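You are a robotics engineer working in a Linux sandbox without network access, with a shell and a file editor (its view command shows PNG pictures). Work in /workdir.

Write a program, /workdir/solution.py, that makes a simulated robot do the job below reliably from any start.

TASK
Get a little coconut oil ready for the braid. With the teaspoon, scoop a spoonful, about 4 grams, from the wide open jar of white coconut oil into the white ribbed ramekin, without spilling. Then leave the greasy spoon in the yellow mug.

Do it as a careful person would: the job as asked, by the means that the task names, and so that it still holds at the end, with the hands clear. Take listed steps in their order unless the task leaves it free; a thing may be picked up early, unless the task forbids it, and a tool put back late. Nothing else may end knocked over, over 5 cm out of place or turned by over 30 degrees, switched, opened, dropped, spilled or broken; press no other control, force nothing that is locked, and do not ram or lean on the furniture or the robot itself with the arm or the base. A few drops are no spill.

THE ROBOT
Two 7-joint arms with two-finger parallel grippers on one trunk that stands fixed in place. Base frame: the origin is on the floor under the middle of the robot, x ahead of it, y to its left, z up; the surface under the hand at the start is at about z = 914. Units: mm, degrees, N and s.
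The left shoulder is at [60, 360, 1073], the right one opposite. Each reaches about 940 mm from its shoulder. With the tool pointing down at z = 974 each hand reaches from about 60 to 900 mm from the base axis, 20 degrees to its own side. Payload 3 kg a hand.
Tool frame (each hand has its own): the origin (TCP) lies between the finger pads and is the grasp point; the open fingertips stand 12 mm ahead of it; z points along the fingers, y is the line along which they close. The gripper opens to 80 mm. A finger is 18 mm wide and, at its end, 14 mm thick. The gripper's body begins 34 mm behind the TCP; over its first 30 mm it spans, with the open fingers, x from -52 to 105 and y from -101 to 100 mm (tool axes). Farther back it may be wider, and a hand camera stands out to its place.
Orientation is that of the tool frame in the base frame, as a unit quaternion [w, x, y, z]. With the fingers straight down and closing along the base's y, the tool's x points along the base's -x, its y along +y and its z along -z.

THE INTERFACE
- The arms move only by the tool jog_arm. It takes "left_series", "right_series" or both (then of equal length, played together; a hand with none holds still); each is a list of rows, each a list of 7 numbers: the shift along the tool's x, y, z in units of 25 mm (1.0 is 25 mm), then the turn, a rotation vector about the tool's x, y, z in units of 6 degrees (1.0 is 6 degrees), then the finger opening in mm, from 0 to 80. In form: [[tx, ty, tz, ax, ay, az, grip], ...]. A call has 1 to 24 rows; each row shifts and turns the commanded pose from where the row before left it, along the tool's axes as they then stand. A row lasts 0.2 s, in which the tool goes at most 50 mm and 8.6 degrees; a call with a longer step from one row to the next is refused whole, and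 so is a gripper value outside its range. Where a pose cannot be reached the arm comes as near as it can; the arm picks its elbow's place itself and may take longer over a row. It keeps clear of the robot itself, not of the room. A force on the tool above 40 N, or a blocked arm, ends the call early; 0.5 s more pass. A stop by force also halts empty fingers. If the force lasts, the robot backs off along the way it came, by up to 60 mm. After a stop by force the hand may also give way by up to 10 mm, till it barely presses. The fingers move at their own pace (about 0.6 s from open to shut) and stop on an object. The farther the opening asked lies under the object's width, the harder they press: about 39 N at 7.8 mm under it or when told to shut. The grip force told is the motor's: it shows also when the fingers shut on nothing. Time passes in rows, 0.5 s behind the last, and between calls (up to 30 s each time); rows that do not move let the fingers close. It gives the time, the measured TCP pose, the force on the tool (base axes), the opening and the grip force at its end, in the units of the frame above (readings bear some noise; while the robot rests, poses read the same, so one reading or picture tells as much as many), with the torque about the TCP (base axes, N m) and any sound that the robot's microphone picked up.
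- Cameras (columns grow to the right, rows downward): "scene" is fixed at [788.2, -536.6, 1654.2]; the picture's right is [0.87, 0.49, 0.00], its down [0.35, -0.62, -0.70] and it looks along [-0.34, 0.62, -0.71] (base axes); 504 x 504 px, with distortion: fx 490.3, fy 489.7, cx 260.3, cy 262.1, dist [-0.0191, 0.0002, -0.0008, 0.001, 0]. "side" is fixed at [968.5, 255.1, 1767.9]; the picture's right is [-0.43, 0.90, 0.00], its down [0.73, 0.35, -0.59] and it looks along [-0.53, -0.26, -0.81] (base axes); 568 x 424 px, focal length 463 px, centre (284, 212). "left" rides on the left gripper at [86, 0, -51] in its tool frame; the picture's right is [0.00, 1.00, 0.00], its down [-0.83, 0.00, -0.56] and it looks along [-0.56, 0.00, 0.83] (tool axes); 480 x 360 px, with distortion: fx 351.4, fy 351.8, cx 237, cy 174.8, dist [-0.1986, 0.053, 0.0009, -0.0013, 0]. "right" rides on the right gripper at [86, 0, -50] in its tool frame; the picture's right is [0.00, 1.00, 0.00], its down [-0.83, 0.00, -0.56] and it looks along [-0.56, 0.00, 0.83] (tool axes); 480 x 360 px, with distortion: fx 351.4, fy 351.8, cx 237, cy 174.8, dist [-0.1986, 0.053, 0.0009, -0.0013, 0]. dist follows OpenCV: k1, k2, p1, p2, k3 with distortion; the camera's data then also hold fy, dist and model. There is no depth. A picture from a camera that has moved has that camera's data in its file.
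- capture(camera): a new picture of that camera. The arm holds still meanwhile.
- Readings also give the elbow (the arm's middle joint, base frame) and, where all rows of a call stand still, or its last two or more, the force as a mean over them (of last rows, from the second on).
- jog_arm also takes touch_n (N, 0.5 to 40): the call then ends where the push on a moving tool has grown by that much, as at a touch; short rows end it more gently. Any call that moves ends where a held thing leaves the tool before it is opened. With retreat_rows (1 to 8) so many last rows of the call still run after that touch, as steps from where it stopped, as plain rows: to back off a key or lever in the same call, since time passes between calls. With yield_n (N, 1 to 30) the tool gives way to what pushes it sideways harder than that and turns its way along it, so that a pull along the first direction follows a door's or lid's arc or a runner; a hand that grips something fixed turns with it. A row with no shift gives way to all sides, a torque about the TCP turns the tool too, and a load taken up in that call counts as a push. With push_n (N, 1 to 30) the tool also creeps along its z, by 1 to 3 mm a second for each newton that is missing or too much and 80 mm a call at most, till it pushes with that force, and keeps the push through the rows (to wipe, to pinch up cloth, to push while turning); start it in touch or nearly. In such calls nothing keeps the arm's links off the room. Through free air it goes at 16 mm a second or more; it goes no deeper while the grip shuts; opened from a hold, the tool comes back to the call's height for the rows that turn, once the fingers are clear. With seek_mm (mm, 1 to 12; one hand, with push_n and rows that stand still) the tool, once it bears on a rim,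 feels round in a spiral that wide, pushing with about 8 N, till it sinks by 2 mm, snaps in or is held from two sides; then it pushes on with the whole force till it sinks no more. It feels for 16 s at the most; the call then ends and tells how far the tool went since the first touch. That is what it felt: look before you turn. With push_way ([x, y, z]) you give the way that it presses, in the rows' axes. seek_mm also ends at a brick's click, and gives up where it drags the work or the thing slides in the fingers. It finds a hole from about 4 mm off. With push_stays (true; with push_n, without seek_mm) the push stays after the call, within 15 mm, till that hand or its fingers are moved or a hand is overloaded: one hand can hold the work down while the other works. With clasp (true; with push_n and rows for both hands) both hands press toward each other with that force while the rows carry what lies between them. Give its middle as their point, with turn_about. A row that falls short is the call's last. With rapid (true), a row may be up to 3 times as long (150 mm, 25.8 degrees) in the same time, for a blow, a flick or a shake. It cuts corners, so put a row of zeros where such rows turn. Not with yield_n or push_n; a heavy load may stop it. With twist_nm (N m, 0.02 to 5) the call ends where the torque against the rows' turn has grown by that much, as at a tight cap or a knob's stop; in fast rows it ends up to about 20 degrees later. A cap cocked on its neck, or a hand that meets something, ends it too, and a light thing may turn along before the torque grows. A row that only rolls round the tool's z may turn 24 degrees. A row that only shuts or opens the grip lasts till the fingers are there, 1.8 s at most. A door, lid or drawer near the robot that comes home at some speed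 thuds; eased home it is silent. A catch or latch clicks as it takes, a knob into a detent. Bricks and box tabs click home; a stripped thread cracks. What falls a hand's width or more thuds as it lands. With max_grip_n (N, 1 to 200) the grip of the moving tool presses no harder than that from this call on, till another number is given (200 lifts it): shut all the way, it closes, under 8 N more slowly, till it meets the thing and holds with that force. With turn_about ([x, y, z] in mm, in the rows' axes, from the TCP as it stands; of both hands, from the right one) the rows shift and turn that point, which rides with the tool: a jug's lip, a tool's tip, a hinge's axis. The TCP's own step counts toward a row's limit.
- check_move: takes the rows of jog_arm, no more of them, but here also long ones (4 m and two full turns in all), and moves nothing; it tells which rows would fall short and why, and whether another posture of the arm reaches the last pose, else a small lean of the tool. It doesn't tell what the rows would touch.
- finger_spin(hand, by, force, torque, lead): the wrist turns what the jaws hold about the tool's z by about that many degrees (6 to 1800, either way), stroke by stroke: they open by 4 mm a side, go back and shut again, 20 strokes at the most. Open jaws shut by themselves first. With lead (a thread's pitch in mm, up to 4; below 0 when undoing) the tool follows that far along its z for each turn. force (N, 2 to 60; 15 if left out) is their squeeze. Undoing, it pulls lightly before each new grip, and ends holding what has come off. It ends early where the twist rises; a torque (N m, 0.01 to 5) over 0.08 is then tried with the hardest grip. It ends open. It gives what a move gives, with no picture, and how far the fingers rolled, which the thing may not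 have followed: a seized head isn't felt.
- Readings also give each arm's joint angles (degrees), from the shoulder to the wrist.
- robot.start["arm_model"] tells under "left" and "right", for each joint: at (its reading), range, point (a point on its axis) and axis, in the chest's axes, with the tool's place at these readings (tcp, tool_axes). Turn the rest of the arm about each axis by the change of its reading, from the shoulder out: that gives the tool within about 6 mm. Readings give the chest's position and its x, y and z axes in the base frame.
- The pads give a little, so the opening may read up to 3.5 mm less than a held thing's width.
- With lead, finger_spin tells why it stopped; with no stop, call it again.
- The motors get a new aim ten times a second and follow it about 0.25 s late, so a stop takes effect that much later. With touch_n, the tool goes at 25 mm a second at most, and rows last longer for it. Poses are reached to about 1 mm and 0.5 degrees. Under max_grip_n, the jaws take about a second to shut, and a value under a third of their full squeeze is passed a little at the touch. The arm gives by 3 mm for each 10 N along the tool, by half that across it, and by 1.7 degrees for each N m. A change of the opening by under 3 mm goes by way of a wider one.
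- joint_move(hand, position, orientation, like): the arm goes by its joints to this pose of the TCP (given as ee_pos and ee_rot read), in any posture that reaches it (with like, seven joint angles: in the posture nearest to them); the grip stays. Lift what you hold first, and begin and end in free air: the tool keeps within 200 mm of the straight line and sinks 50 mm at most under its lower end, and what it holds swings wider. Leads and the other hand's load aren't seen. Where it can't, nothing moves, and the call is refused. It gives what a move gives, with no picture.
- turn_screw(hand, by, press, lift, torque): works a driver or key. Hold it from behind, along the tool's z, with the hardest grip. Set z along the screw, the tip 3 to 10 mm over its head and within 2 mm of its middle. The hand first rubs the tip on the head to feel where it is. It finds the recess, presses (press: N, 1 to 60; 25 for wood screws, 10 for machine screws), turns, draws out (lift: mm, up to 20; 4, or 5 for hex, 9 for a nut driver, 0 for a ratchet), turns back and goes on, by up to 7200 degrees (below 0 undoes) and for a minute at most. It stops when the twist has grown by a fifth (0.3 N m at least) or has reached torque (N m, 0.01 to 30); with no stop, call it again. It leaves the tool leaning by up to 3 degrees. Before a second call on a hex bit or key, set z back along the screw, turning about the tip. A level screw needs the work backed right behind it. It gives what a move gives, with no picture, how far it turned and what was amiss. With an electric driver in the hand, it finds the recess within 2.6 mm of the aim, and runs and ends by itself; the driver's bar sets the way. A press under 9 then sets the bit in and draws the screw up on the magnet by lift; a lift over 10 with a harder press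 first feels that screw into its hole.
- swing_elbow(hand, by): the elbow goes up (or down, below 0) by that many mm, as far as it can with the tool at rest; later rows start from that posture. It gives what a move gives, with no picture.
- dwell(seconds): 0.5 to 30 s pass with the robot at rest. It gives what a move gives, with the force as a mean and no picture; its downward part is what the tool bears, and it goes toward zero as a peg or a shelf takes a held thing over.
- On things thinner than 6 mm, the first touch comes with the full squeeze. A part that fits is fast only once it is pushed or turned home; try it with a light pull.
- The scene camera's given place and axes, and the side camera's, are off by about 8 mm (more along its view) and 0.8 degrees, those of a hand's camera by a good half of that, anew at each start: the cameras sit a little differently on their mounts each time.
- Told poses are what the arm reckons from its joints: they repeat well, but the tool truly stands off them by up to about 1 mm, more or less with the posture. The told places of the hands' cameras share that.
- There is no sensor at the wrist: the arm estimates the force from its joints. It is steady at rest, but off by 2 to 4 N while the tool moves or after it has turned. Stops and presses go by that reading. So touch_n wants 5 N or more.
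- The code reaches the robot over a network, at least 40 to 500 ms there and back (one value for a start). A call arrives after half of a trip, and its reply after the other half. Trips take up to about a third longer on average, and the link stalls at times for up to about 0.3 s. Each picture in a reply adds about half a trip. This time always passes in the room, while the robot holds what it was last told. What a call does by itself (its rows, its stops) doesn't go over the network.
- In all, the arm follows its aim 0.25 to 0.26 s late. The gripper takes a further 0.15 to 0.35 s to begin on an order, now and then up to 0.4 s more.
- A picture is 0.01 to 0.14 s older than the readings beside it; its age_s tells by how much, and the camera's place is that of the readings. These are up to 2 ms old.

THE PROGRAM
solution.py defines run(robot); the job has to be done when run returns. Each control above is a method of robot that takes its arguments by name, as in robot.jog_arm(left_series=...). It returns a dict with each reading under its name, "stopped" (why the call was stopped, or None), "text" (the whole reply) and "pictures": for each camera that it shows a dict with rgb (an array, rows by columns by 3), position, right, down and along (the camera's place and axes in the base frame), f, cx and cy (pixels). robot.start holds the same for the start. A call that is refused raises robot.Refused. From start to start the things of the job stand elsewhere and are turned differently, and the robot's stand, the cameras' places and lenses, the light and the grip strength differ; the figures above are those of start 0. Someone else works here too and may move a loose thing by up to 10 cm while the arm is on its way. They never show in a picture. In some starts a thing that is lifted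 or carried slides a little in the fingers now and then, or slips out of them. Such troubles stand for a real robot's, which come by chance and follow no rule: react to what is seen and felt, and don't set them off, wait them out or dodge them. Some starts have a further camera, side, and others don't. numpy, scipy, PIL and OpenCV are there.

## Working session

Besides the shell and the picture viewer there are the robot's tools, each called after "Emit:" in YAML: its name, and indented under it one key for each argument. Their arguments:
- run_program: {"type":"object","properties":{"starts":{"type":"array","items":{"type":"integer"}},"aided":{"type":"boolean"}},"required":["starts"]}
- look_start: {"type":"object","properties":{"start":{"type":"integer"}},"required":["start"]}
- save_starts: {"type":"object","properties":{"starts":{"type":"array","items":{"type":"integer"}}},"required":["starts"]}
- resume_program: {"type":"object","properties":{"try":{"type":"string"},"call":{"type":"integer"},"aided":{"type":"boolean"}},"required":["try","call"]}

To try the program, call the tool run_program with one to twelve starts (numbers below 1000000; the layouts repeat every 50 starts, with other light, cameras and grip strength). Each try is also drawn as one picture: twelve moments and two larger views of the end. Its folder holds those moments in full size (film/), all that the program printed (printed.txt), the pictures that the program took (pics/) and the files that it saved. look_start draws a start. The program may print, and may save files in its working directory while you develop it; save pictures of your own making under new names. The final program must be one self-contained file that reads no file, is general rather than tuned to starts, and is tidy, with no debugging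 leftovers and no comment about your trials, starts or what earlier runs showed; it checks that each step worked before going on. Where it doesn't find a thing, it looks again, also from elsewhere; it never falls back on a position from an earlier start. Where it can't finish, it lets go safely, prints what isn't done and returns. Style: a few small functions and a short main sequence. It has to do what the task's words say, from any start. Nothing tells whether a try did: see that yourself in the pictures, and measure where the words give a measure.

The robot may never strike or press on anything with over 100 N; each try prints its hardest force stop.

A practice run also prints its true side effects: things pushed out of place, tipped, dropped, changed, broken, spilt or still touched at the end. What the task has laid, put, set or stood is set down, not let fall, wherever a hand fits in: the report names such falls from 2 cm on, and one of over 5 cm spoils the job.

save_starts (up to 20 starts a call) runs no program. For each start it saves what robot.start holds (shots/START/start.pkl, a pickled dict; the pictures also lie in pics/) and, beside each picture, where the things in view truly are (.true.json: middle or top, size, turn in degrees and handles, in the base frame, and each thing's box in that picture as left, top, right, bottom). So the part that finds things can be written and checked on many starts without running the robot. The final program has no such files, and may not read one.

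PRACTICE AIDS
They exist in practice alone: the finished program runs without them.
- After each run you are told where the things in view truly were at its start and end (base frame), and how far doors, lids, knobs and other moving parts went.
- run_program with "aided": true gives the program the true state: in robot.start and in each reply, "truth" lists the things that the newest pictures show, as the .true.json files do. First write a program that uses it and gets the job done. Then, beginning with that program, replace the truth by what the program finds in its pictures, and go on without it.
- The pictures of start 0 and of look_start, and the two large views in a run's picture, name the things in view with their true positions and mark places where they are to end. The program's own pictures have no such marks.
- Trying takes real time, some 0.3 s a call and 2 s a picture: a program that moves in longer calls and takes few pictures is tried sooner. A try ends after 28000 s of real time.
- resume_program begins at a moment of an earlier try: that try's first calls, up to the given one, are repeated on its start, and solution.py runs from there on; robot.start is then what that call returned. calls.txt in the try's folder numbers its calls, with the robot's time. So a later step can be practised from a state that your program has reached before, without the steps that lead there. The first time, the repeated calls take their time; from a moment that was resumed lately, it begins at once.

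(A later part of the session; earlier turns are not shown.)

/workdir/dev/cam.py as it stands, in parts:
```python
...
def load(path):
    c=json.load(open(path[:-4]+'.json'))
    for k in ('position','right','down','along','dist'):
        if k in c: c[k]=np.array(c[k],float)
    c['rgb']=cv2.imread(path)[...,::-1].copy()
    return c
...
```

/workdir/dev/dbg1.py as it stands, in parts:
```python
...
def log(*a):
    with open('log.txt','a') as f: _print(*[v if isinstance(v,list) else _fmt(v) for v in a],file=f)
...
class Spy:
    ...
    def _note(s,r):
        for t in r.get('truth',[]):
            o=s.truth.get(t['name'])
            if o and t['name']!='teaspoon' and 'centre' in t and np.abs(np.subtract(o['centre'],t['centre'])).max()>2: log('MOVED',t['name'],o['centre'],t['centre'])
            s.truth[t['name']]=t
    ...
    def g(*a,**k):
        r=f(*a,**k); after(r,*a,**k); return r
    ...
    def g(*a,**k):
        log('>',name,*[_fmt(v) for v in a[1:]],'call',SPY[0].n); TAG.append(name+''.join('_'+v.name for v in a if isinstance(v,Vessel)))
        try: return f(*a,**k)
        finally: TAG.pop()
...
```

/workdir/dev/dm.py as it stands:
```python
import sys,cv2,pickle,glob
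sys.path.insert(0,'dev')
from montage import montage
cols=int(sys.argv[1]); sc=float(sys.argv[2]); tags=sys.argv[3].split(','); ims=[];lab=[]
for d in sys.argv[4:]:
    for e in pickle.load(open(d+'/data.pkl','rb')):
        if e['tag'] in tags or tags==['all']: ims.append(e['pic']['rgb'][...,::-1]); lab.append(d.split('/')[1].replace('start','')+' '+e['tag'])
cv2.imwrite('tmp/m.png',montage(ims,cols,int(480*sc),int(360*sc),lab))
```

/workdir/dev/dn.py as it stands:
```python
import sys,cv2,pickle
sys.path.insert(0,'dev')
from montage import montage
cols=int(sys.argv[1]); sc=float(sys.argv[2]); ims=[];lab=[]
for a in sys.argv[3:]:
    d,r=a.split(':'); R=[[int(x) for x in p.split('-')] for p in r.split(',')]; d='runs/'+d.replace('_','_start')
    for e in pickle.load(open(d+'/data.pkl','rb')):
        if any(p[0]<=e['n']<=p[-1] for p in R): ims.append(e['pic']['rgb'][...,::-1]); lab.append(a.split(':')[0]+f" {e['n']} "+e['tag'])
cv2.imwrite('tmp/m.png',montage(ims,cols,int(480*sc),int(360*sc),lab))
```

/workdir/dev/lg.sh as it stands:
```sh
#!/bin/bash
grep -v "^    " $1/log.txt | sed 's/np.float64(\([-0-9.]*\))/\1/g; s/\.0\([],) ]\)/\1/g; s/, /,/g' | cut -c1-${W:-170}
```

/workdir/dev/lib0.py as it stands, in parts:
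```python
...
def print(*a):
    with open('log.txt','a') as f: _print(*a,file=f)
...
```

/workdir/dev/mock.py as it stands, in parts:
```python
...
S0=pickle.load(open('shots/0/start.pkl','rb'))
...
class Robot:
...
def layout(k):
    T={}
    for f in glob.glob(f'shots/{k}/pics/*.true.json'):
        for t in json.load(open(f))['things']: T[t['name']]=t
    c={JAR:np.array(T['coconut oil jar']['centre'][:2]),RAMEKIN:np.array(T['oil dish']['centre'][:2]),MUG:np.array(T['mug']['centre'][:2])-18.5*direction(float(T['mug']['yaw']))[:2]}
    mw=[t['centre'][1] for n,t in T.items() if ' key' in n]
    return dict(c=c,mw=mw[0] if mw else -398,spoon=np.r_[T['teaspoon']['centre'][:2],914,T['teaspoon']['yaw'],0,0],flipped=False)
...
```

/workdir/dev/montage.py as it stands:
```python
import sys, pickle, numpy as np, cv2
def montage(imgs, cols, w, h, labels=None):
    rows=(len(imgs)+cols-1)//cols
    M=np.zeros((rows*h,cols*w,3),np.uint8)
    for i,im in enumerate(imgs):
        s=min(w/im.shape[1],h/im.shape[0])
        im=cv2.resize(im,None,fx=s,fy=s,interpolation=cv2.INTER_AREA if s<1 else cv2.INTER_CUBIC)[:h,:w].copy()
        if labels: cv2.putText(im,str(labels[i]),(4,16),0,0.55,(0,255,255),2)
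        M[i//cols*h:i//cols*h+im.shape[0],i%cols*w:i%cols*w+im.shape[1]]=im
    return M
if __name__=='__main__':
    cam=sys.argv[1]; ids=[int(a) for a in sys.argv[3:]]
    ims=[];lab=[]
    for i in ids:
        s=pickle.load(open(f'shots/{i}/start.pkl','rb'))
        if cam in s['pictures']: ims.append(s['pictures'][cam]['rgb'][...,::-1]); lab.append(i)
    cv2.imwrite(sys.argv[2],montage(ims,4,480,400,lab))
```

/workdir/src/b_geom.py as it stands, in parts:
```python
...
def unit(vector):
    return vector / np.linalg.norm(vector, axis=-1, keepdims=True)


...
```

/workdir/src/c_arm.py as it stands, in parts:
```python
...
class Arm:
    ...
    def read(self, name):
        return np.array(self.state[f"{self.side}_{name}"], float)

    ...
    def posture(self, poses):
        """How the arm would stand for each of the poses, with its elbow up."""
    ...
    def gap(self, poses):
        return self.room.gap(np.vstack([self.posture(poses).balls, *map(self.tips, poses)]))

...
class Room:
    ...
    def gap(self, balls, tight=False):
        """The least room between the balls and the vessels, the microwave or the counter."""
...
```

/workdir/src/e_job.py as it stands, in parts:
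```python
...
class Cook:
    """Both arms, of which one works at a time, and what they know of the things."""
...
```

```bash
cd /workdir; cat > dev/sh.sh <<'E'
#!/bin/bash
for d in "$@"; do echo "== $d"; dev/lg.sh $d | grep -E "lump|hold \(|STOP|SOUND|MOVED|chose.*\([0-9]+,-?[0-9]+\)|None|propped|find|press|lay_down|grasp|check [0-9]|wipe|scoop|weigh|stow|Error" | sed -E 's/ hold \(([-0-9]+)[.0-9]*,[^,]*,([0-9]+).*/h\1\/\2/; s/ lump ([0-9.]+) .*,([-0-9.]+)\)/L\1(\2)/; s/ chose [a-z]* (\(.*\)) effort ([0-9]+).*/\1e\2/; s/ propped \(([0-9.]+).*/P\1/; s/ spoon \(([0-9.]+).*/S\1/; s/ \[[0-9]+\]//; s/ call /@/; s/^> /|/' | cut -c1-60 | tr '\n' ' '; echo; done
E
chmod +x dev/sh.sh; dev/sh.sh runs/034*; python dev/dm.py 4 0.85 stow_spoon runs/034*
```

```text
== runs/034_start100
S0.81 |grasp left@21 |lay_down right@29 |grasp right@35 |scoop 4@43 L0(0.34) L0(0.33) h-13/34 (150,0)e4 h-14/35 L9.8(0.68) |wipe@59 h-13/33 (260,0)e2 h-13/28 L0(0.19) |weigh_served@68 L13.97(0.57) |stow_spoon@71 h-13/27 (260,0)e77 P0.59 
== runs/034_start101
MOVED hair lock [810,656,1222] [810,667,1218] MOVED hair lock [810,667,1218] [810,678,1214] MOVED hair lock [810,678,1214] [810,689,1213] MOVED hair lock [810,689,1213] [810,656,1222] MOVED hair lock [810,656,1222] [810,667,1218] MOVED hair lock [810,667,1218] [810,678,1214] MOVED hair lock [810,678,1214] [810,689,1213] S0.84 |grasp left@21 MOVED hair lock [810,689,1213] [810,656,1222] MOVED hair lock [810,656,1222] [810,667,1218] MOVED hair lock [810,667,1218] [810,678,1214] MOVED hair lock [810,678,1214] [810,656,1222] MOVED hair lock [810,656,1222] [810,667,1218] MOVED hair lock [810,667,1218] [810,678,1214] MOVED hair lock [810,678,1214] [810,656,1222] MOVED hair lock [810,656,1222] [810,667,1218] MOVED hair lock [810,667,1218] [810,656,1222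] MOVED hair lock [810,656,1222] [810,667,1218] MOVED hair lock [810,667,1218] [810,656,1222] MOVED hair lock [810,656,1222] [810,667,1218] MOVED hair lock [810,667,1218] [810,656,1222] MOVED hair lock [810,656,1222] [810,667,1218] MOVED hair lock [810,667,1218] [810,678,1214] |find_spoon@28 MOVED hair lock [810,678,1214] [810,656,1222] MOVED hair lock [810,656,1222] [810,667,1218] MOVED hair lock [810,667,1218] [810,678,1214] MOVED hair lock [810,678,1214] [810,656,1222] MOVED hair lock [810,656,1222] [810,667,1218] MOVED hair lock [810,667,1218] [810,678,1214] MOVED hair lock [810,678,1214] [810,689,1213] MOVED hair lock [810,689,1213] [810,700,1213] MOVED hair lock [810,700,1213] [810,711,1208] MOVED hair lock [810,711,1208] [810,721,1212] MOVED hair lock [810,721,1212] [810,732,1217] MOVED hair lock [810,732,1217] [810,656,1222] MOVED hair lock [810,656,1222] [810,667,1218] MOVED hair lock [810,667,1218] [810,678,1214] MOVED hair lock [810,678,1214] [810,689,1213] MOVED hair lock [810,689,1213] [810,700,1213] MOVED hair lock [810,700,1213] [810,711,1208] MOVED hair lock [810,711,1208] [810,721,1212] MOVED hair lock [810,721,1212] [810,732,1217] S0.93 MOVED hair lock [810,732,1217] [810,656,1222] MOVED hair lock [810,656,1222] [810,667,1218] MOVED hair lock [810,667,1218] [810,678,1214] MOVED hair lock [810,678,1214] [810,689,1213] MOVED hair lock [810,689,1213] [810,700,1213] MOVED hair lock [810,700,1213] [810,711,1208] MOVED hair lock [810,711,1208] [810,721,1212] MOVED hair lock [810,721,1212] [810,732,1217] MOVED hair lock [810,732,1217] [810,656,1222] MOVED hair lock [810,656,1222] [810,667,1218] MOVED hair lock [810,667,1218] [810,678,1214] MOVED hair lock [810,678,1214] [810,689,1213] MOVED hair lock [810,689,1213] [810,700,1213] MOVED hair lock [810,700,1213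] [810,711,1208] MOVED hair lock [810,711,1208] [810,721,1212] MOVED hair lock [810,721,1212] [810,656,1222] MOVED hair lock [810,656,1222] [810,667,1218] MOVED hair lock [810,667,1218] [810,678,1214] MOVED hair lock [810,678,1214] [810,689,1213] MOVED hair lock [810,689,1213] [810,700,1213] MOVED hair lock [810,700,1213] [810,711,1208] MOVED hair lock [810,711,1208] [810,721,1212] S0.94 |grasp left@34 MOVED hair lock [810,721,1212] [810,656,1222] MOVED hair lock [810,656,1222] [810,667,1218] MOVED hair lock [810,667,1218] [810,678,1214] MOVED hair lock [810,678,1214] [810,689,1213] MOVED hair lock [810,689,1213] [810,700,1213] MOVED hair lock [810,700,1213] [810,711,1208] MOVED hair lock [810,711,1208] [810,721,1212] MOVED hair lock [810,721,1212] [810,656,1222] MOVED hair lock [810,656,1222] [810,667,1218] MOVED hair lock [810,667,1218] [810,678,1214] MOVED hair lock [810,678,1214] [810,689,1213] MOVED hair lock [810,689,1213] [810,700,1213] MOVED hair lock [810,700,1213] [810,711,1208] MOVED hair lock [810,711,1208] [810,721,1212] MOVED hair lock [810,721,1212] [810,732,1217] MOVED hair lock [810,732,1217] [810,656,1222] MOVED hair lock [810,656,1222] [810,667,1218] MOVED hair lock [810,667,1218] [810,678,1214] MOVED hair lock [810,678,1214] [810,689,1213] MOVED hair lock [810,689,1213] [810,700,1213] MOVED hair lock [810,700,1213] [810,711,1208] MOVED hair lock [810,711,1208] [810,721,1212] MOVED hair lock [810,721,1212] [810,732,1217] MOVED hair lock [810,732,1217] [810,656,1222] MOVED hair lock [810,656,1222] [810,667,1218] MOVED hair lock [810,667,1218] [810,678,1214] MOVED hair lock [810,678,1214] [810,689,1213] MOVED hair lock [810,689,1213] [810,656,1222] MOVED hair lock [810,656,1222] [810,667,1218] MOVED hair lock [810,667,1218] [810,678,1214] MOVED hair lock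 [810,678,1214] [810,689,1213] |press_level (-12,7.86,35,180)@39 MOVED hair lock [810,689,1213] [810,656,1222] MOVED hair lock [810,656,1222] [810,667,1218] MOVED hair lock [810,667,1218] [810,678,1214] MOVED hair lock [810,678,1214] [810,689,1213] MOVED hair lock [810,689,1213] [810,656,1222] MOVED hair lock [810,656,1222] [810,667,1218] MOVED hair lock [810,667,1218] [810,678,1214] MOVED hair lock [810,678,1214] [810,689,1213] MOVED hair lock [810,689,1213] [810,700,1213] MOVED hair lock [810,700,1213] [810,711,1208] MOVED hair lock [810,711,1208] [810,656,1222] MOVED hair lock [810,656,1222] [810,667,1218] MOVED hair lock [810,667,1218] [810,678,1214] MOVED hair lock [810,678,1214] [810,689,1213] MOVED hair lock [810,689,1213] [810,700,1213] MOVED hair lock [810,700,1213] [810,711,1208] MOVED hair lock [810,711,1208] [810,656,1222] MOVED hair lock [810,656,1222] [810,667,1218] MOVED hair lock [810,667,1218] [810,678,1214] MOVED hair lock [810,678,1214] [810,689,1213] MOVED hair lock [810,689,1213] [810,656,1222] MOVED hair lock [810,656,1222] [810,667,1218] MOVED hair lock [810,667,1218] [810,678,1214] MOVED hair lock [810,678,1214] [810,689,1213] MOVED hair lock [810,689,1213] [810,656,1222] MOVED hair lock [810,656,1222] [810,667,1218] MOVED hair lock [810,667,1218] [810,678,1214] MOVED hair lock [810,678,1214] [810,656,1222] MOVED hair lock [810,656,1222] [810,667,1218] MOVED hair lock [810,667,1218] [810,678,1214] MOVED hair lock [810,678,1214] [810,656,1222] MOVED hair lock [810,656,1222] [810,667,1218] MOVED hair lock [810,667,1218] [810,678,1214] MOVED hair lock [810,678,1214] [810,689,1213] |lay_down right@47 MOVED hair lock [810,689,1213] [810,656,1222] MOVED hair lock [810,656,1222] [810,667,1218] MOVED hair lock [810,667,1218] [810,678,1214] MOVED hair lock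 [810,678,1214] [810,689,1213] |grasp right@53 |scoop 4@61 L0(0.28) L0(0.26) h-13/34 (330,0)e0 h-13/36 L9.64(0.6) |wipe@77 h-13/33 (330,0)e0 h-12/28 L0(0.28) |weigh_served@86 L12.04(0.49) |stow_spoon@89 h-12/28 (330,0)e75 P0.61 
== runs/034_start102
S0.91 |grasp right@20 |find_spoon@27 S0.91 S0.87 |grasp left@34 |press_level (-12,7.86,35,180)@39 STOP 42 stopped in row 3 (left hand): the force on the tool  |find_spoon@49 S0.89 S0.93 |grasp left@55 |press_level (-12,7.86,35,180)@60 |lay_down right@68 |grasp right@74 |scoop 4@82 L0(0.35) L0(0.27) h-13/35 (330,0)e0 h-10/39 L10.54(0.63) |wipe@99 h-5/40 (330,0)e85 h-5/36 L0(0.21) |weigh_served@108 L10.26(0.56) |stow_spoon@111 h-1/39 (330,0)e39 P0.58 
== runs/034_start103
S0.81 |grasp left@21 |lay_down right@29 STOP 32 stopped in row 5 (left hand): the force on the tool  |grasp right@35 |scoop 4@43 L0(0.3) L0(0.17) h-13/35 (310,0)e0 h-12/36 L9.88(0.59) |wipe@59 h-12/33 (310,0)e0 h-12/30 L0(0.28) |weigh_served@68 L13.06(0.63) |stow_spoon@71 h-12/29 (130,0)e82 P0.62 
== runs/034_start11
S0.86 |grasp right@20 |scoop 4@28 L0(0.27) L0(0.36) h-12/33 (280,0)e0 h-12/36 L11.88(0.56) h-12/33 (280,0)e0 h-11/30 L8.73(0.65) h-12/29 (270,0)e0 h-10/25 L10.96(0.59) |wipe@66 h-11/24 (290,16)e82 STOP 73 stopped in row 21 (right hand): the arm was blocked  h-11/20 (290,16)e112 STOP 81 stopped in row 19 (right hand): the arm was blocked  h-11/14 (290,16)e137 STOP 89 stopped in row 16 (right hand): the arm was blocked  |weigh_served@90 L0(0.31) L0(0.31) L0(0.36) L0(0.29) |scoop 4@106 h-11/10 |lay_down right@110 |find_spoon@117 S0.91 S0.94 |grasp right@123 |press_level (-12,7.86,35,0)@128 STOP 131 stopped in row 3 (right hand): the force on the too |weigh_served@136 L0(0.3) L0(0.32) L0(0.27) L0(0.28) |scoop 4@152 h-11/32 (280,0)e0 h-11/36 L9.92(0.55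) |wipe@162 h-11/34 (300,16)e59 STOP 169 stopped in row 21 (right hand): the arm was blocked h-11/31 (300,16)e65 STOP 177 stopped in row 20 (right hand): the arm was blocked h-12/26 (290,16)e80 STOP 185 stopped in row 19 (right hand): the arm was blocked |weigh_served@186 L15.03(0.56) |stow_spoon@189 h-11/20 (120,0)e113 P0.5  chose right None effort False  chose right None effort False 
== runs/034_start19
S0.86 |grasp left@21 |lay_down right@29 STOP 32 stopped in row 6 (left hand): the force on the tool  |grasp right@35 |find_spoon@42 S0.73 S0.75 |grasp right@50 |lay_down right@58 |grasp right@63 |scoop 4@71 L0(0.3) L0(0.35) h-12/37 (140,0)e2 h-11/38 L8.8(0.63) h-12/36 (140,0)e2 h-12/37 L8.41(0.62) h-12/36 (140,0)e3 h-12/38 L9.76(0.67) |wipe@107 h-12/37 (170,0)e34 h-13/37 L0(0.17) |weigh_served@116 L11.26(0.48) |stow_spoon@119 h-12/35 (150,0)e67 P0.56 
```

View /workdir/tmp/m.png

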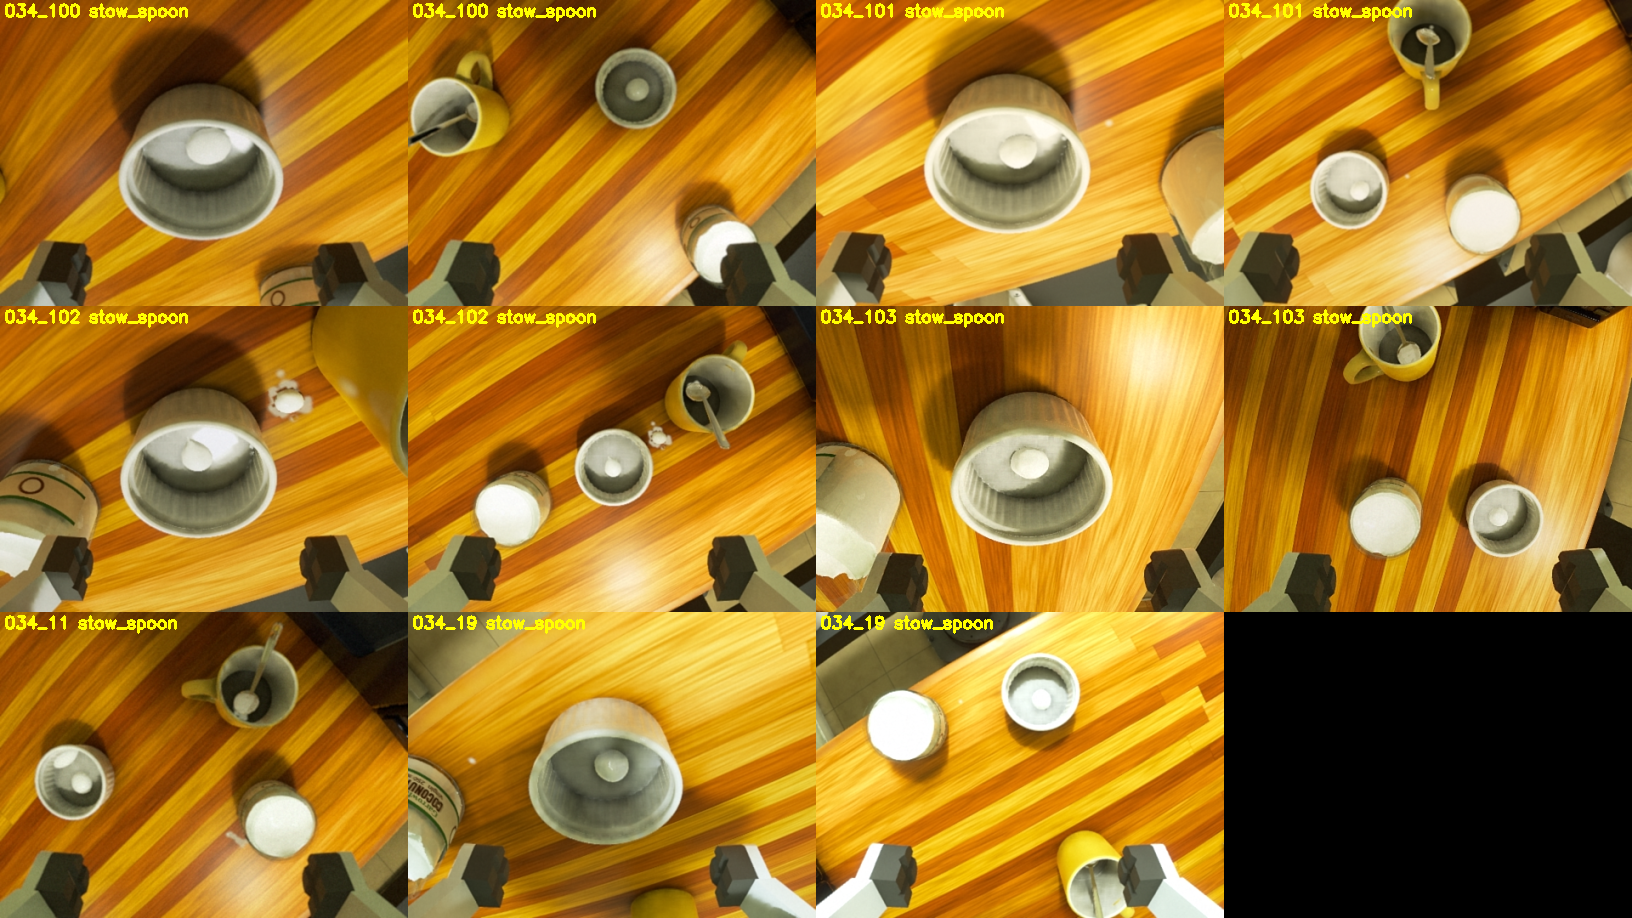

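```bash
cd /workdir && sed -i "s/t\['name'\]!='teaspoon'/t['name'] not in('teaspoon','hair lock')/" dev/dbg1.py; sed -i 's/^grep -v "^    "/grep -v -e "^    " -e "hair lock"/' dev/lg.sh; grep -A32 "wipe call 99" runs/034_start102/log.txt | cut -c1-150; grep -A22 "wipe call 66" runs/034_start11/log.txt | cut -c1-170; python dev/dn.py 5 0.7 034_102:98-122 034_11:69-93
```

```text
> wipe call 99
> locate ramekin call 99
    101 r 144.9 13 [592, -53, 1034] [-30, -29] w 5.6 F [0, 0, 0] q [19, 9, 17, 117, -40, 49, -89]
 vessel ramekin [629.2, -73.8] match 0.99 err [1.2, -0.8]
> check_hold call 102
 hold (-5.63, 7.86, 40.44) match 0.78 mid [599.1, -57.7, 1022.1] [329.9, 11.5, -0.2] true [598.0, -57.0, 1023.0] yaw -30.0 tilt 11
 chose right (330.0, 0) effort 85.47
    105 r 147.1 2 [587, -49, 1015] [-30, -20] w 5.6 F [0, 0, 0] q [17, 11, 18, 116, -30, 48, -96]
    106 r 152.0 21 [599, -56, 994] [-30, 24] w 5.6 F [0, -1, -1] q [3, 27, 25, 96, 9, 74, -127]
    107 r 156.5 20 [587, -49, 1015] [-30, -20] w 5.6 F [0, -1, 0] q [15, 11, 20, 116, -30, 48, -96]
> check_hold call 107
 hold (-5.36, 7.86, 36.81) match 0.71 mid [592.6, -52.6, 1001.9] [329.8, 16.4, 0.0] true [592.0, -52.0, 1003.0] yaw -30.0 tilt 17
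 lump 0.0 ([-2.6, 5.6, 7.3, 7.8], 0.21)
> weigh_served call 108
    110 r 160.2 9 [571, -110, 1036] [-30, -29] w 5.3 F [0, 0, 0] q [12, 1, 19, 127, -38, 44, -92]
 lump 10.26 ([-4.9, -3.8, 11.0, 9.6], 0.56)
> stow_spoon call 111
> locate mug call 111
    113 r 163.7 6 [608, -182, 1083] [-30, -29] w 5.3 F [0, 0, 0] q [8, -3, 14, 126, -33, 43, -106]
 vessel mug [643.0, -199.7] match 0.57 err [-2.6, 2.8]
> check_hold call 114
 hold (-1.05, 7.86, 39.44) match 0.67 mid [611.9, -184.5, 1071.6] [329.9, 10.4, -0.0] true [611.0, -184.0, 1072.0] yaw -30.0 tilt 10
 chose right (330.0, 0) effort 39.67
    117 r 167.4 7 [626, -190, 1107] [-30, 26] w 5.3 F [1, -1, -1] q [2, 19, 10, 87, 14, 94, -139]
    118 r 170.0 10 [642, -199, 996] [-30, 22] w 5.3 F [0, -1, 0] q [3, 24, 10, 96, 11, 78, -142]
    119 r 171.1 1 [642, -200, 996] [-30, 22] w 15.2 F [0, 0, 0] q [3, 24, 10, 96, 11, 78, -142]
    120 r 172.9 6 [650, -204, 1069] [-30, 22] w 15.2 F [1, 0, -2] q [2, 22, 10, 87, 11, 88, -140]
> sees_spoon_in mug call 120
> locate mug call 120
    122 r 175.2 7 [611, -182, 1083] [-30, -29] w 79.5 F [0, 0, 0] q [10, -2, 12, 125, -33, 43, -106]
 vessel mug [647.2, -203.5] match 0.79 err [1.6, -1.0]
 propped (0.58, [630.9, -192.2, 974.1, 331.5, 57.6, 0.0], 'mug') mid [636.1, -195.0, 977.9] true [634.0, -195.0, 981.0] yaw -31.0 tilt 61
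> locate ramekin call 123
> wipe call 66
> locate ramekin call 66
    68 r 130.3 20 [781, -10, 1034] [-15, -29] w 5.9 F [0, 0, 3] q [10, 42, 28, 73, -48, 55, -113]
 vessel ramekin [821.8, -21.2] match 1.02 err [1.8, -3.2]
> check_hold call 69
 hold (-11.96, 7.86, 24.68) match 0.64 mid [796.1, -14.7, 1025.7] [345.0, -4.6, -0.1] true [793.0, -12.0, 1026.0] yaw -15.0 tilt 3
 chose right (290.0, 16) effort 82.8
    72 r 133.7 8 [794, 26, 1014] [-71, -5] w 5.9 F [-1, -2, 2] q [16, 54, 26, 52, -31, 64, -70]
    73 r 138.6 21 [788, 9, 994] [-59, 34] w 5.9 F [0, -1, 5] q [-8, 60, 51, 64, -8, 53, -94]
STOP 73 stopped in row 21 (right hand): the arm was blocked (forearm on something outside); the commanded pose is now 
    74 r 142.0 14 [788, 8, 1064] [-59, 34] w 5.9 F [0, -1, 4] q [-7, 57, 52, 59, -7, 60, -91]
> locate ramekin call 74
    76 r 145.3 12 [788, -12, 1034] [-15, -29] w 5.9 F [1, -2, 2] q [8, 44, 32, 71, -52, 57, -113]
 vessel ramekin [822.0, -20.0] match 1.03 err [2.0, -2.0]
> check_hold call 77
 hold (-11.89, 7.86, 20.43) match 0.68 mid [802.9, -15.6, 1026.0] [345.0, -8.3, -0.1] true [800.0, -14.0, 1027.0] yaw -15.0 tilt 7
 chose right (290.0, 16) effort 112.74
    80 r 149.5 9 [794, 26, 1013] [-70, 0] w 5.9 F [1, -1, 2] q [11, 54, 32, 54, -32, 62, -70]
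    81 r 153.8 21 [790, 8, 986] [-60, 29] w 5.9 F [0, 0, 3] q [-8, 61, 53, 64, -16, 53, -89]
STOP 81 stopped in row 19 (right hand): the arm was blocked (forearm on something outside); the commanded pose is now 
    82 r 157.2 14 [791, 8, 1056] [-60, 29] w 5.9 F [0, -1, 3] q [-7, 58, 54, 59, -14, 60, -88]
> locate ramekin call 82
    84 r 160.4 12 [787, -11, 1034] [-15, -29] w 5.9 F [0, 0, 3] q [6, 45, 36, 71, -54, 58, -112]
```

View /workdir/tmp/m.png

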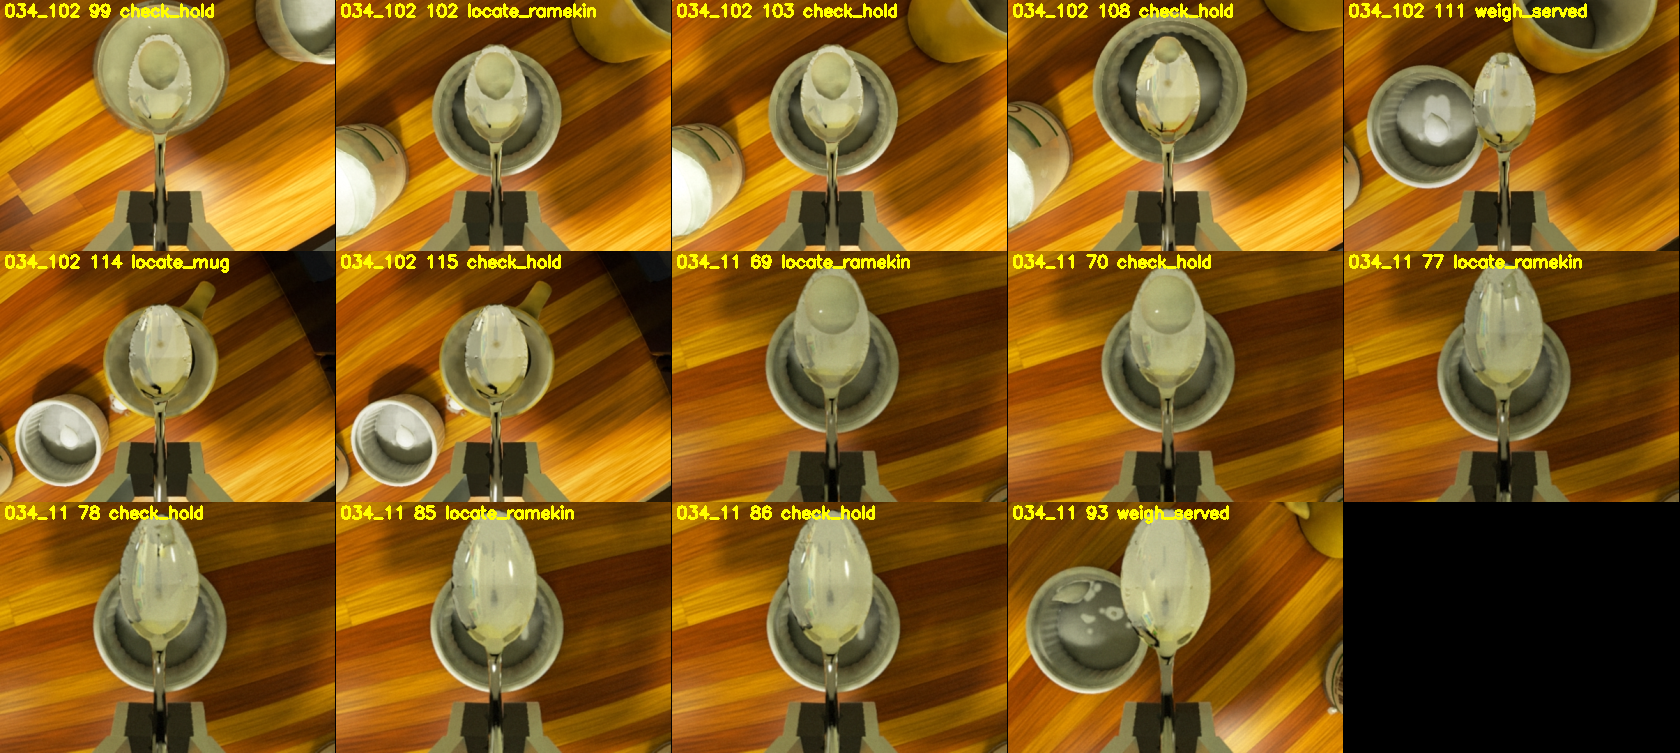

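```bash
cd /workdir && cat > dev/t33.py <<'E'
import sys,re; args=sys.argv[1:]; sys.argv=['x','n']
exec(open('dev/mock.py').read().split("if __name__")[0])
M=S0['arm_model']['right']; ch=np.array(S0['chest position'])
def fk(q):
    P=np.array(M['point'],float); A=np.array(M['axis'],float); t=np.array(M['tcp'],float); T=np.array(M['tool_axes'],float)
    for i in range(7):
        R=Rotation.from_rotvec(A[i]*(q[i]-M['at'][i]),degrees=True)
        P[i+1:]=P[i]+R.apply(P[i+1:]-P[i]) if i<6 else P[i+1:]; A[i+1:]=R.apply(A[i+1:]) if i<6 else A[i+1:]; t=P[i]+R.apply(t-P[i]); T=R.apply(T)
    return P+ch,t+ch,T,A
W=dict(layout(15)); cook=Cook(Robot()); arm=cook.arms[1]
for d in args:
    D=pickle.load(open(d+'/data.pkl','rb')); mw=D[-1]['truth'].get('microwave')
    if not mw: continue
    c,s=np.array(mw['centre']),np.array(mw['size'])/2; cook.room.centres={}; cook.room.microwave=c[1]+s[1]+6; out=[]
    for l in open(d+'/log.txt'):
        m=re.match(r'    (\d+) r .* q (\[.*\])',l)
        if not m: continue
        q=eval(m[2]); P,t,T,A=fk(q); pose=np.r_[t,Rotation.from_matrix(T.T*[1,-1,-1]).as_euler('ZXY',degrees=True)[[0,2,1]]]
        line=np.linspace(P[3],P[5],30); g=np.linalg.norm(np.maximum(np.abs(line-c)-s,0),axis=1)
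        b=arm.posture(pose).balls[-4:]; el=b[0,:3]+(b[1,:3]-b[0,:3])*4; ml=np.linspace(el,b[0,:3],30); mg=np.linalg.norm(np.maximum(np.abs(ml-c)-s,0),axis=1)
        out.append((round(g.min()),m[1],'at',g.argmin(),'model',round(mg.min()),round(cook.room.gap(b)),'elbow',P[3],el,'wrist',P[5],b[0,:3]))
    print(d,c-s,c+s)
    for o in sorted(out,key=lambda o:o[0])[:7 if '034_start11' in d else 1]: print('  ',*o)
E
python dev/t33.py runs/034* runs/030*; grep STOP runs/034_start11/log.txt | head -1; grep -i "blocked" -A2 runs/034_start11/*.txt | grep -v log.txt | head -3
```

```text
runs/034_start101 [ 433. -740.  914.] [ 885. -398. 1184.]
   131 96 at 12 model 148 66 elbow [ 282. -346. 1312.] [ 274. -313. 1316.] wrist [ 644. -233. 1210.] [ 644. -231. 1211.]
runs/034_start103 [ 533. -740.  914.] [ 985. -398. 1184.]
   115 79 at 22 model 119 37 elbow [ 260. -323. 1328.] [ 260. -326. 1329.] wrist [ 619. -275. 1176.] [ 615. -267. 1170.]
runs/034_start19 [ 482. -790.  914.] [ 934. -448. 1184.]
   157 85 at 29 model 152 70 elbow [ 108. -352. 1396.] [ 108. -354. 1396.] wrist [ 473. -308. 1256.] [ 473. -313. 1255.]
runs/030_start16 [ 483. -740.  914.] [ 935. -398. 1184.]
   148 62 at 26 model 143 60 elbow [ 156. -339. 1384.] [ 156. -338. 1385.] wrist [ 502. -251. 1219.] [ 502. -257. 1218.]
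runs/030_start18 [ 483. -740.  914.] [ 935. -398. 1184.]
   114 49 at 8 model 153 62 elbow [ 344. -336. 1232.] [ 329. -288. 1244.] wrist [ 709. -195. 1194.] [ 706. -186. 1197.]
STOP 73 stopped in row 21 (right hand): the arm was blocked (forearm on something outside); the commanded pose is now 
--
--
--
```

```bash
cd /workdir && python - <<'E'
s=open('dev/t33.py').read()
s=s.replace("    if not mw: continue\n","    if not mw:\n        k=[e['truth']['pizza key']['centre'] for e in D if 'pizza key' in e['truth']]\n        if not k: continue\n        mw=dict(centre=[k[0][0]+206,k[0][1]-171,1049],size=[452,342,270])\n")
open('dev/t33.py','w').write(s)
E
python dev/t33.py runs/034* runs/030* runs/029* runs/025* 2>&1 | cut -c1-150 | grep -v "^runs/.*xx"; python - <<'E'
import json,glob
for k in range(20):
    T={}
    for f in glob.glob(f'/workdir/shots/{k}/pics/*.true.json'):
        for t in json.load(open(f))['things']: T[t['name']]=t
    p=T.get('pizza key',{}).get('centre',[0,0])
    print(k,'corner',p[0]-20,p[1],*[[int(v) for v in T[n]['centre'][:2]] for n in('coconut oil jar','oil dish','mug')])
E
```

```text
runs/034_start100 [ 483. -740.  914.] [ 935. -398. 1184.]
   81 66 at 20 model 138 55 elbow [ 244. -451. 1327.] [ 211. -325. 1361.] wrist [ 550. -271. 1159.] [ 548. -246. 1174.]
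runs/034_start101 [ 433. -740.  914.] [ 885. -398. 1184.]
   131 96 at 12 model 148 66 elbow [ 282. -346. 1312.] [ 274. -313. 1316.] wrist [ 644. -233. 1210.] [ 644. -231. 1211.]
runs/034_start102 [ 483. -690.  914.] [ 935. -348. 1184.]
   96 118 at 21 model 99 16 elbow [ 262. -335. 1329.] [ 259. -321. 1330.] wrist [ 626. -248. 1211.] [ 626. -248. 1211.]
runs/034_start103 [ 533. -740.  914.] [ 985. -398. 1184.]
   115 79 at 22 model 119 37 elbow [ 260. -323. 1328.] [ 260. -326. 1329.] wrist [ 619. -275. 1176.] [ 615. -267. 1170.]
runs/034_start11 [ 533. -690.  914.] [ 985. -348. 1184.]
   92 73 at 10 model 150 40 elbow [ 366. -338. 1186.] [ 334. -260. 1220.] wrist [ 703. -143. 1139.] [ 698. -129. 1150.]
   93 89 at 10 model 157 46 elbow [ 369. -337. 1178.] [ 335. -255. 1217.] wrist [ 704. -138. 1132.] [ 696. -118. 1144.]
   94 169 at 10 model 156 46 elbow [ 369. -334. 1175.] [ 335. -256. 1216.] wrist [ 708. -138. 1150.] [ 699. -119. 1161.]
   96 81 at 10 model 159 48 elbow [ 367. -336. 1183.] [ 332. -255. 1221.] wrist [ 700. -134. 1138.] [ 693. -116. 1150.]
   96 177 at 10 model 161 49 elbow [ 369. -334. 1175.] [ 334. -254. 1217.] wrist [ 705. -134. 1145.] [ 695. -113. 1156.]
   98 185 at 10 model 172 57 elbow [ 369. -339. 1176.] [ 328. -248. 1224.] wrist [ 695. -125. 1132.] [ 683. -100. 1144.]
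   99 74 at 11 model 151 41 elbow [ 358. -331. 1203.] [ 330. -265. 1232.] wrist [ 705. -146. 1201.] [ 700. -134. 1210.]
runs/034_start19 [ 482. -790.  914.] [ 934. -448. 1184.]
   157 85 at 29 model 152 70 elbow [ 108. -352. 1396.] [ 108. -354. 1396.] wrist [ 473. -308. 1256.] [ 473. -313. 1255.]
runs/030_start16 [ 483. -740.  914.] [ 935. -398. 1184.]
   148 62 at 26 model 143 60 elbow [ 156. -339. 1384.] [ 156. -338. 1385.] wrist [ 502. -251. 1219.] [ 502. -257. 1218.]
runs/030_start17 [ 533. -740.  914.] [ 985. -398. 1184.]
   89 105 at 17 model 113 28 elbow [ 314. -358. 1278.] [ 308. -322. 1283.] wrist [ 681. -280. 1161.] [ 675. -265. 1155.]
runs/030_start18 [ 483. -740.  914.] [ 935. -398. 1184.]
   114 49 at 8 model 153 62 elbow [ 344. -336. 1232.] [ 329. -288. 1244.] wrist [ 709. -195. 1194.] [ 706. -186. 1197.]
runs/030_start65 [ 433. -790.  914.] [ 885. -448. 1184.]
   135 57 at 26 model 134 51 elbow [ 259. -359. 1332.] [ 258. -346. 1333.] wrist [ 633. -318. 1220.] [ 633. -319. 1220.]
runs/029_start11 [ 533. -690.  914.] [ 985. -348. 1184.]
   222 35 at 27 model 222 109 elbow [ 151. -322. 1384.] [ 149. -319. 1385.] wrist [ 498. -159. 1297.] [ 498. -159. 1297.]
runs/029_start13 [ 483. -690.  914.] [ 935. -348. 1184.]
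   90 90 at 24 model 88 7 elbow [ 253. -339. 1336.] [ 251. -326. 1337.] wrist [ 617. -258. 1211.] [ 617. -262. 1209.]
runs/029_start14 [ 533. -740.  914.] [ 985. -398. 1184.]
   159 72 at 21 model 165 76 elbow [ 252. -336. 1336.] [ 245. -313. 1338.] wrist [ 605. -221. 1209.] [ 605. -222. 1209.]
runs/029_start15 [ 433. -790.  914.] [ 885. -448. 1184.]
   124 55 at 12 model 170 87 elbow [ 275. -408. 1314.] [ 260. -329. 1330.] wrist [ 630. -284. 1201.] [ 629. -271. 1207.]
runs/025_start11 [ 533. -690.  914.] [ 985. -348. 1184.]
   105 30 at 29 model 102 19 elbow [ 220. -351. 1358.] [ 218. -338. 1359.] wrist [ 596. -282. 1266.] [ 596. -286. 1265.]
runs/025_start12 [ 483. -740.  914.] [ 935. -398. 1184.]
   127 81 at 12 model 140 52 elbow [ 309. -333. 1282.] [ 303. -307. 1285.] wrist [ 676. -225. 1190.] [ 676. -227. 1189.]
runs/025_start13 [ 483. -690.  914.] [ 935. -348. 1184.]
   153 50 at 29 model 149 47 elbow [  96. -348. 1397.] [  95. -346. 1398.] wrist [ 423. -214. 1226.] [ 424. -218. 1225.]
0 corner 483.0 -398.0 [437, -127] [645, -184] [769, -40]
1 corner -20 0 [426, -108] [529, 11] [611, -145]
2 corner 483.0 -348.0 [645, 59] [628, -73] [654, -219]
3 corner 533.0 -398.0 [729, -105] [592, -136] [771, -292]
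4 corner 433.0 -348.0 [387, 11] [565, -63] [680, 60]
5 corner 483.0 -398.0 [495, -29] [777, -179] [609, -163]
6 corner 483.0 -448.0 [607, -233] [738, -149] [561, -362]
7 corner 483.0 -348.0 [647, -116] [685, 39] [630, -256]
8 corner 533.0 -448.0 [502, -60] [702, -106] [705, -251]
9 corner 483.0 -398.0 [443, -182] [539, -17] [772, -142]
10 corner 483.0 -398.0 [581, -67] [745, -94] [561, -190]
11 corner 533.0 -348.0 [614, -159] [820, -18] [756, -227]
12 corner 483.0 -398.0 [744, 7] [573, -152] [768, -123]
13 corner -20 0 [477, -171] [659, 6] [628, -145]
14 corner 533.0 -398.0 [486, -48] [668, -10] [624, -156]
15 corner 433.0 -448.0 [640, -60] [660, -215] [515, -194]
16 corner 483.0 -398.0 [570, -207] [649, -24] [746, -265]
17 corner 533.0 -398.0 [517, -37] [778, -56] [817, -269]
18 corner -20 0 [541, -70] [778, -130] [657, -273]
19 corner 483.0 -448.0 [449, -212] [494, -55] [732, -101]
```

```bash
cd /workdir && cat > dev/t34.py <<'E'
exec(open('dev/t33.py').read().split("for d in args")[0])
X=[]
for d in args:
    for l in open(d+'/log.txt'):
        m=re.match(r'    (\d+) r .* q (\[.*\])',l)
        if not m: continue
        q=eval(m[2]); P,t,T,A=fk(q); out=unit(P[5]-arm.shoulder); up=unit([0,0,1]-out*out[2]); right=np.cross(out,up)
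        e=P[3]-arm.shoulder; sw=np.degrees(np.arctan2(e@right,e@up)); z=T[2]
        X.append([sw,np.degrees(np.arctan2(-z@right,-z@up)),np.degrees(np.arctan2(out[1],out[0])),np.linalg.norm(P[5]-arm.shoulder),q[6],int(m[1]),args.index(d),np.degrees(np.arcsin(-z@right))])
X=np.array(X); X=X[X[:,3]>480]; np.set_printoptions(precision=3)
for cols in ([1],[7],[7,2],[7,2,3,4,5]):
    A=np.c_[X[:,cols],np.ones(len(X))]; c=np.linalg.lstsq(A,X[:,0],rcond=None)[0]; print(cols,c,np.std(A@c-X[:,0]))
im=np.full((500,900,3),255,np.uint8); rng=np.random.default_rng(1); C=rng.integers(0,220,(99,3))
for k in range(-60,61,10): cv2.line(im,(450+7*k,0),(450+7*k,500),(220,)*3 if k else (0,0,0)); cv2.line(im,(0,250-5*k),(900,250-5*k),(220,)*3 if k else (0,0,0))
for x in X: cv2.circle(im,(int(450+7*x[7]),int(250-5*x[0])),3,C[int(x[6])].tolist(),-1)
cv2.imwrite('tmp/m.png',im)
E
python dev/t34.py runs/034* runs/030* runs/029* runs/025* runs/02[23]*
```

```text
[1] [-0.001 11.621] 14.894974788977837
[7] [ 0.018 11.679] 14.889144448824018
[7, 2] [0.105 0.295 3.21 ] 14.416397629232764
[7, 2, 3, 4, 5] [  0.117   0.288   0.073  -0.028   0.08  -47.324] 13.220877702102257
```

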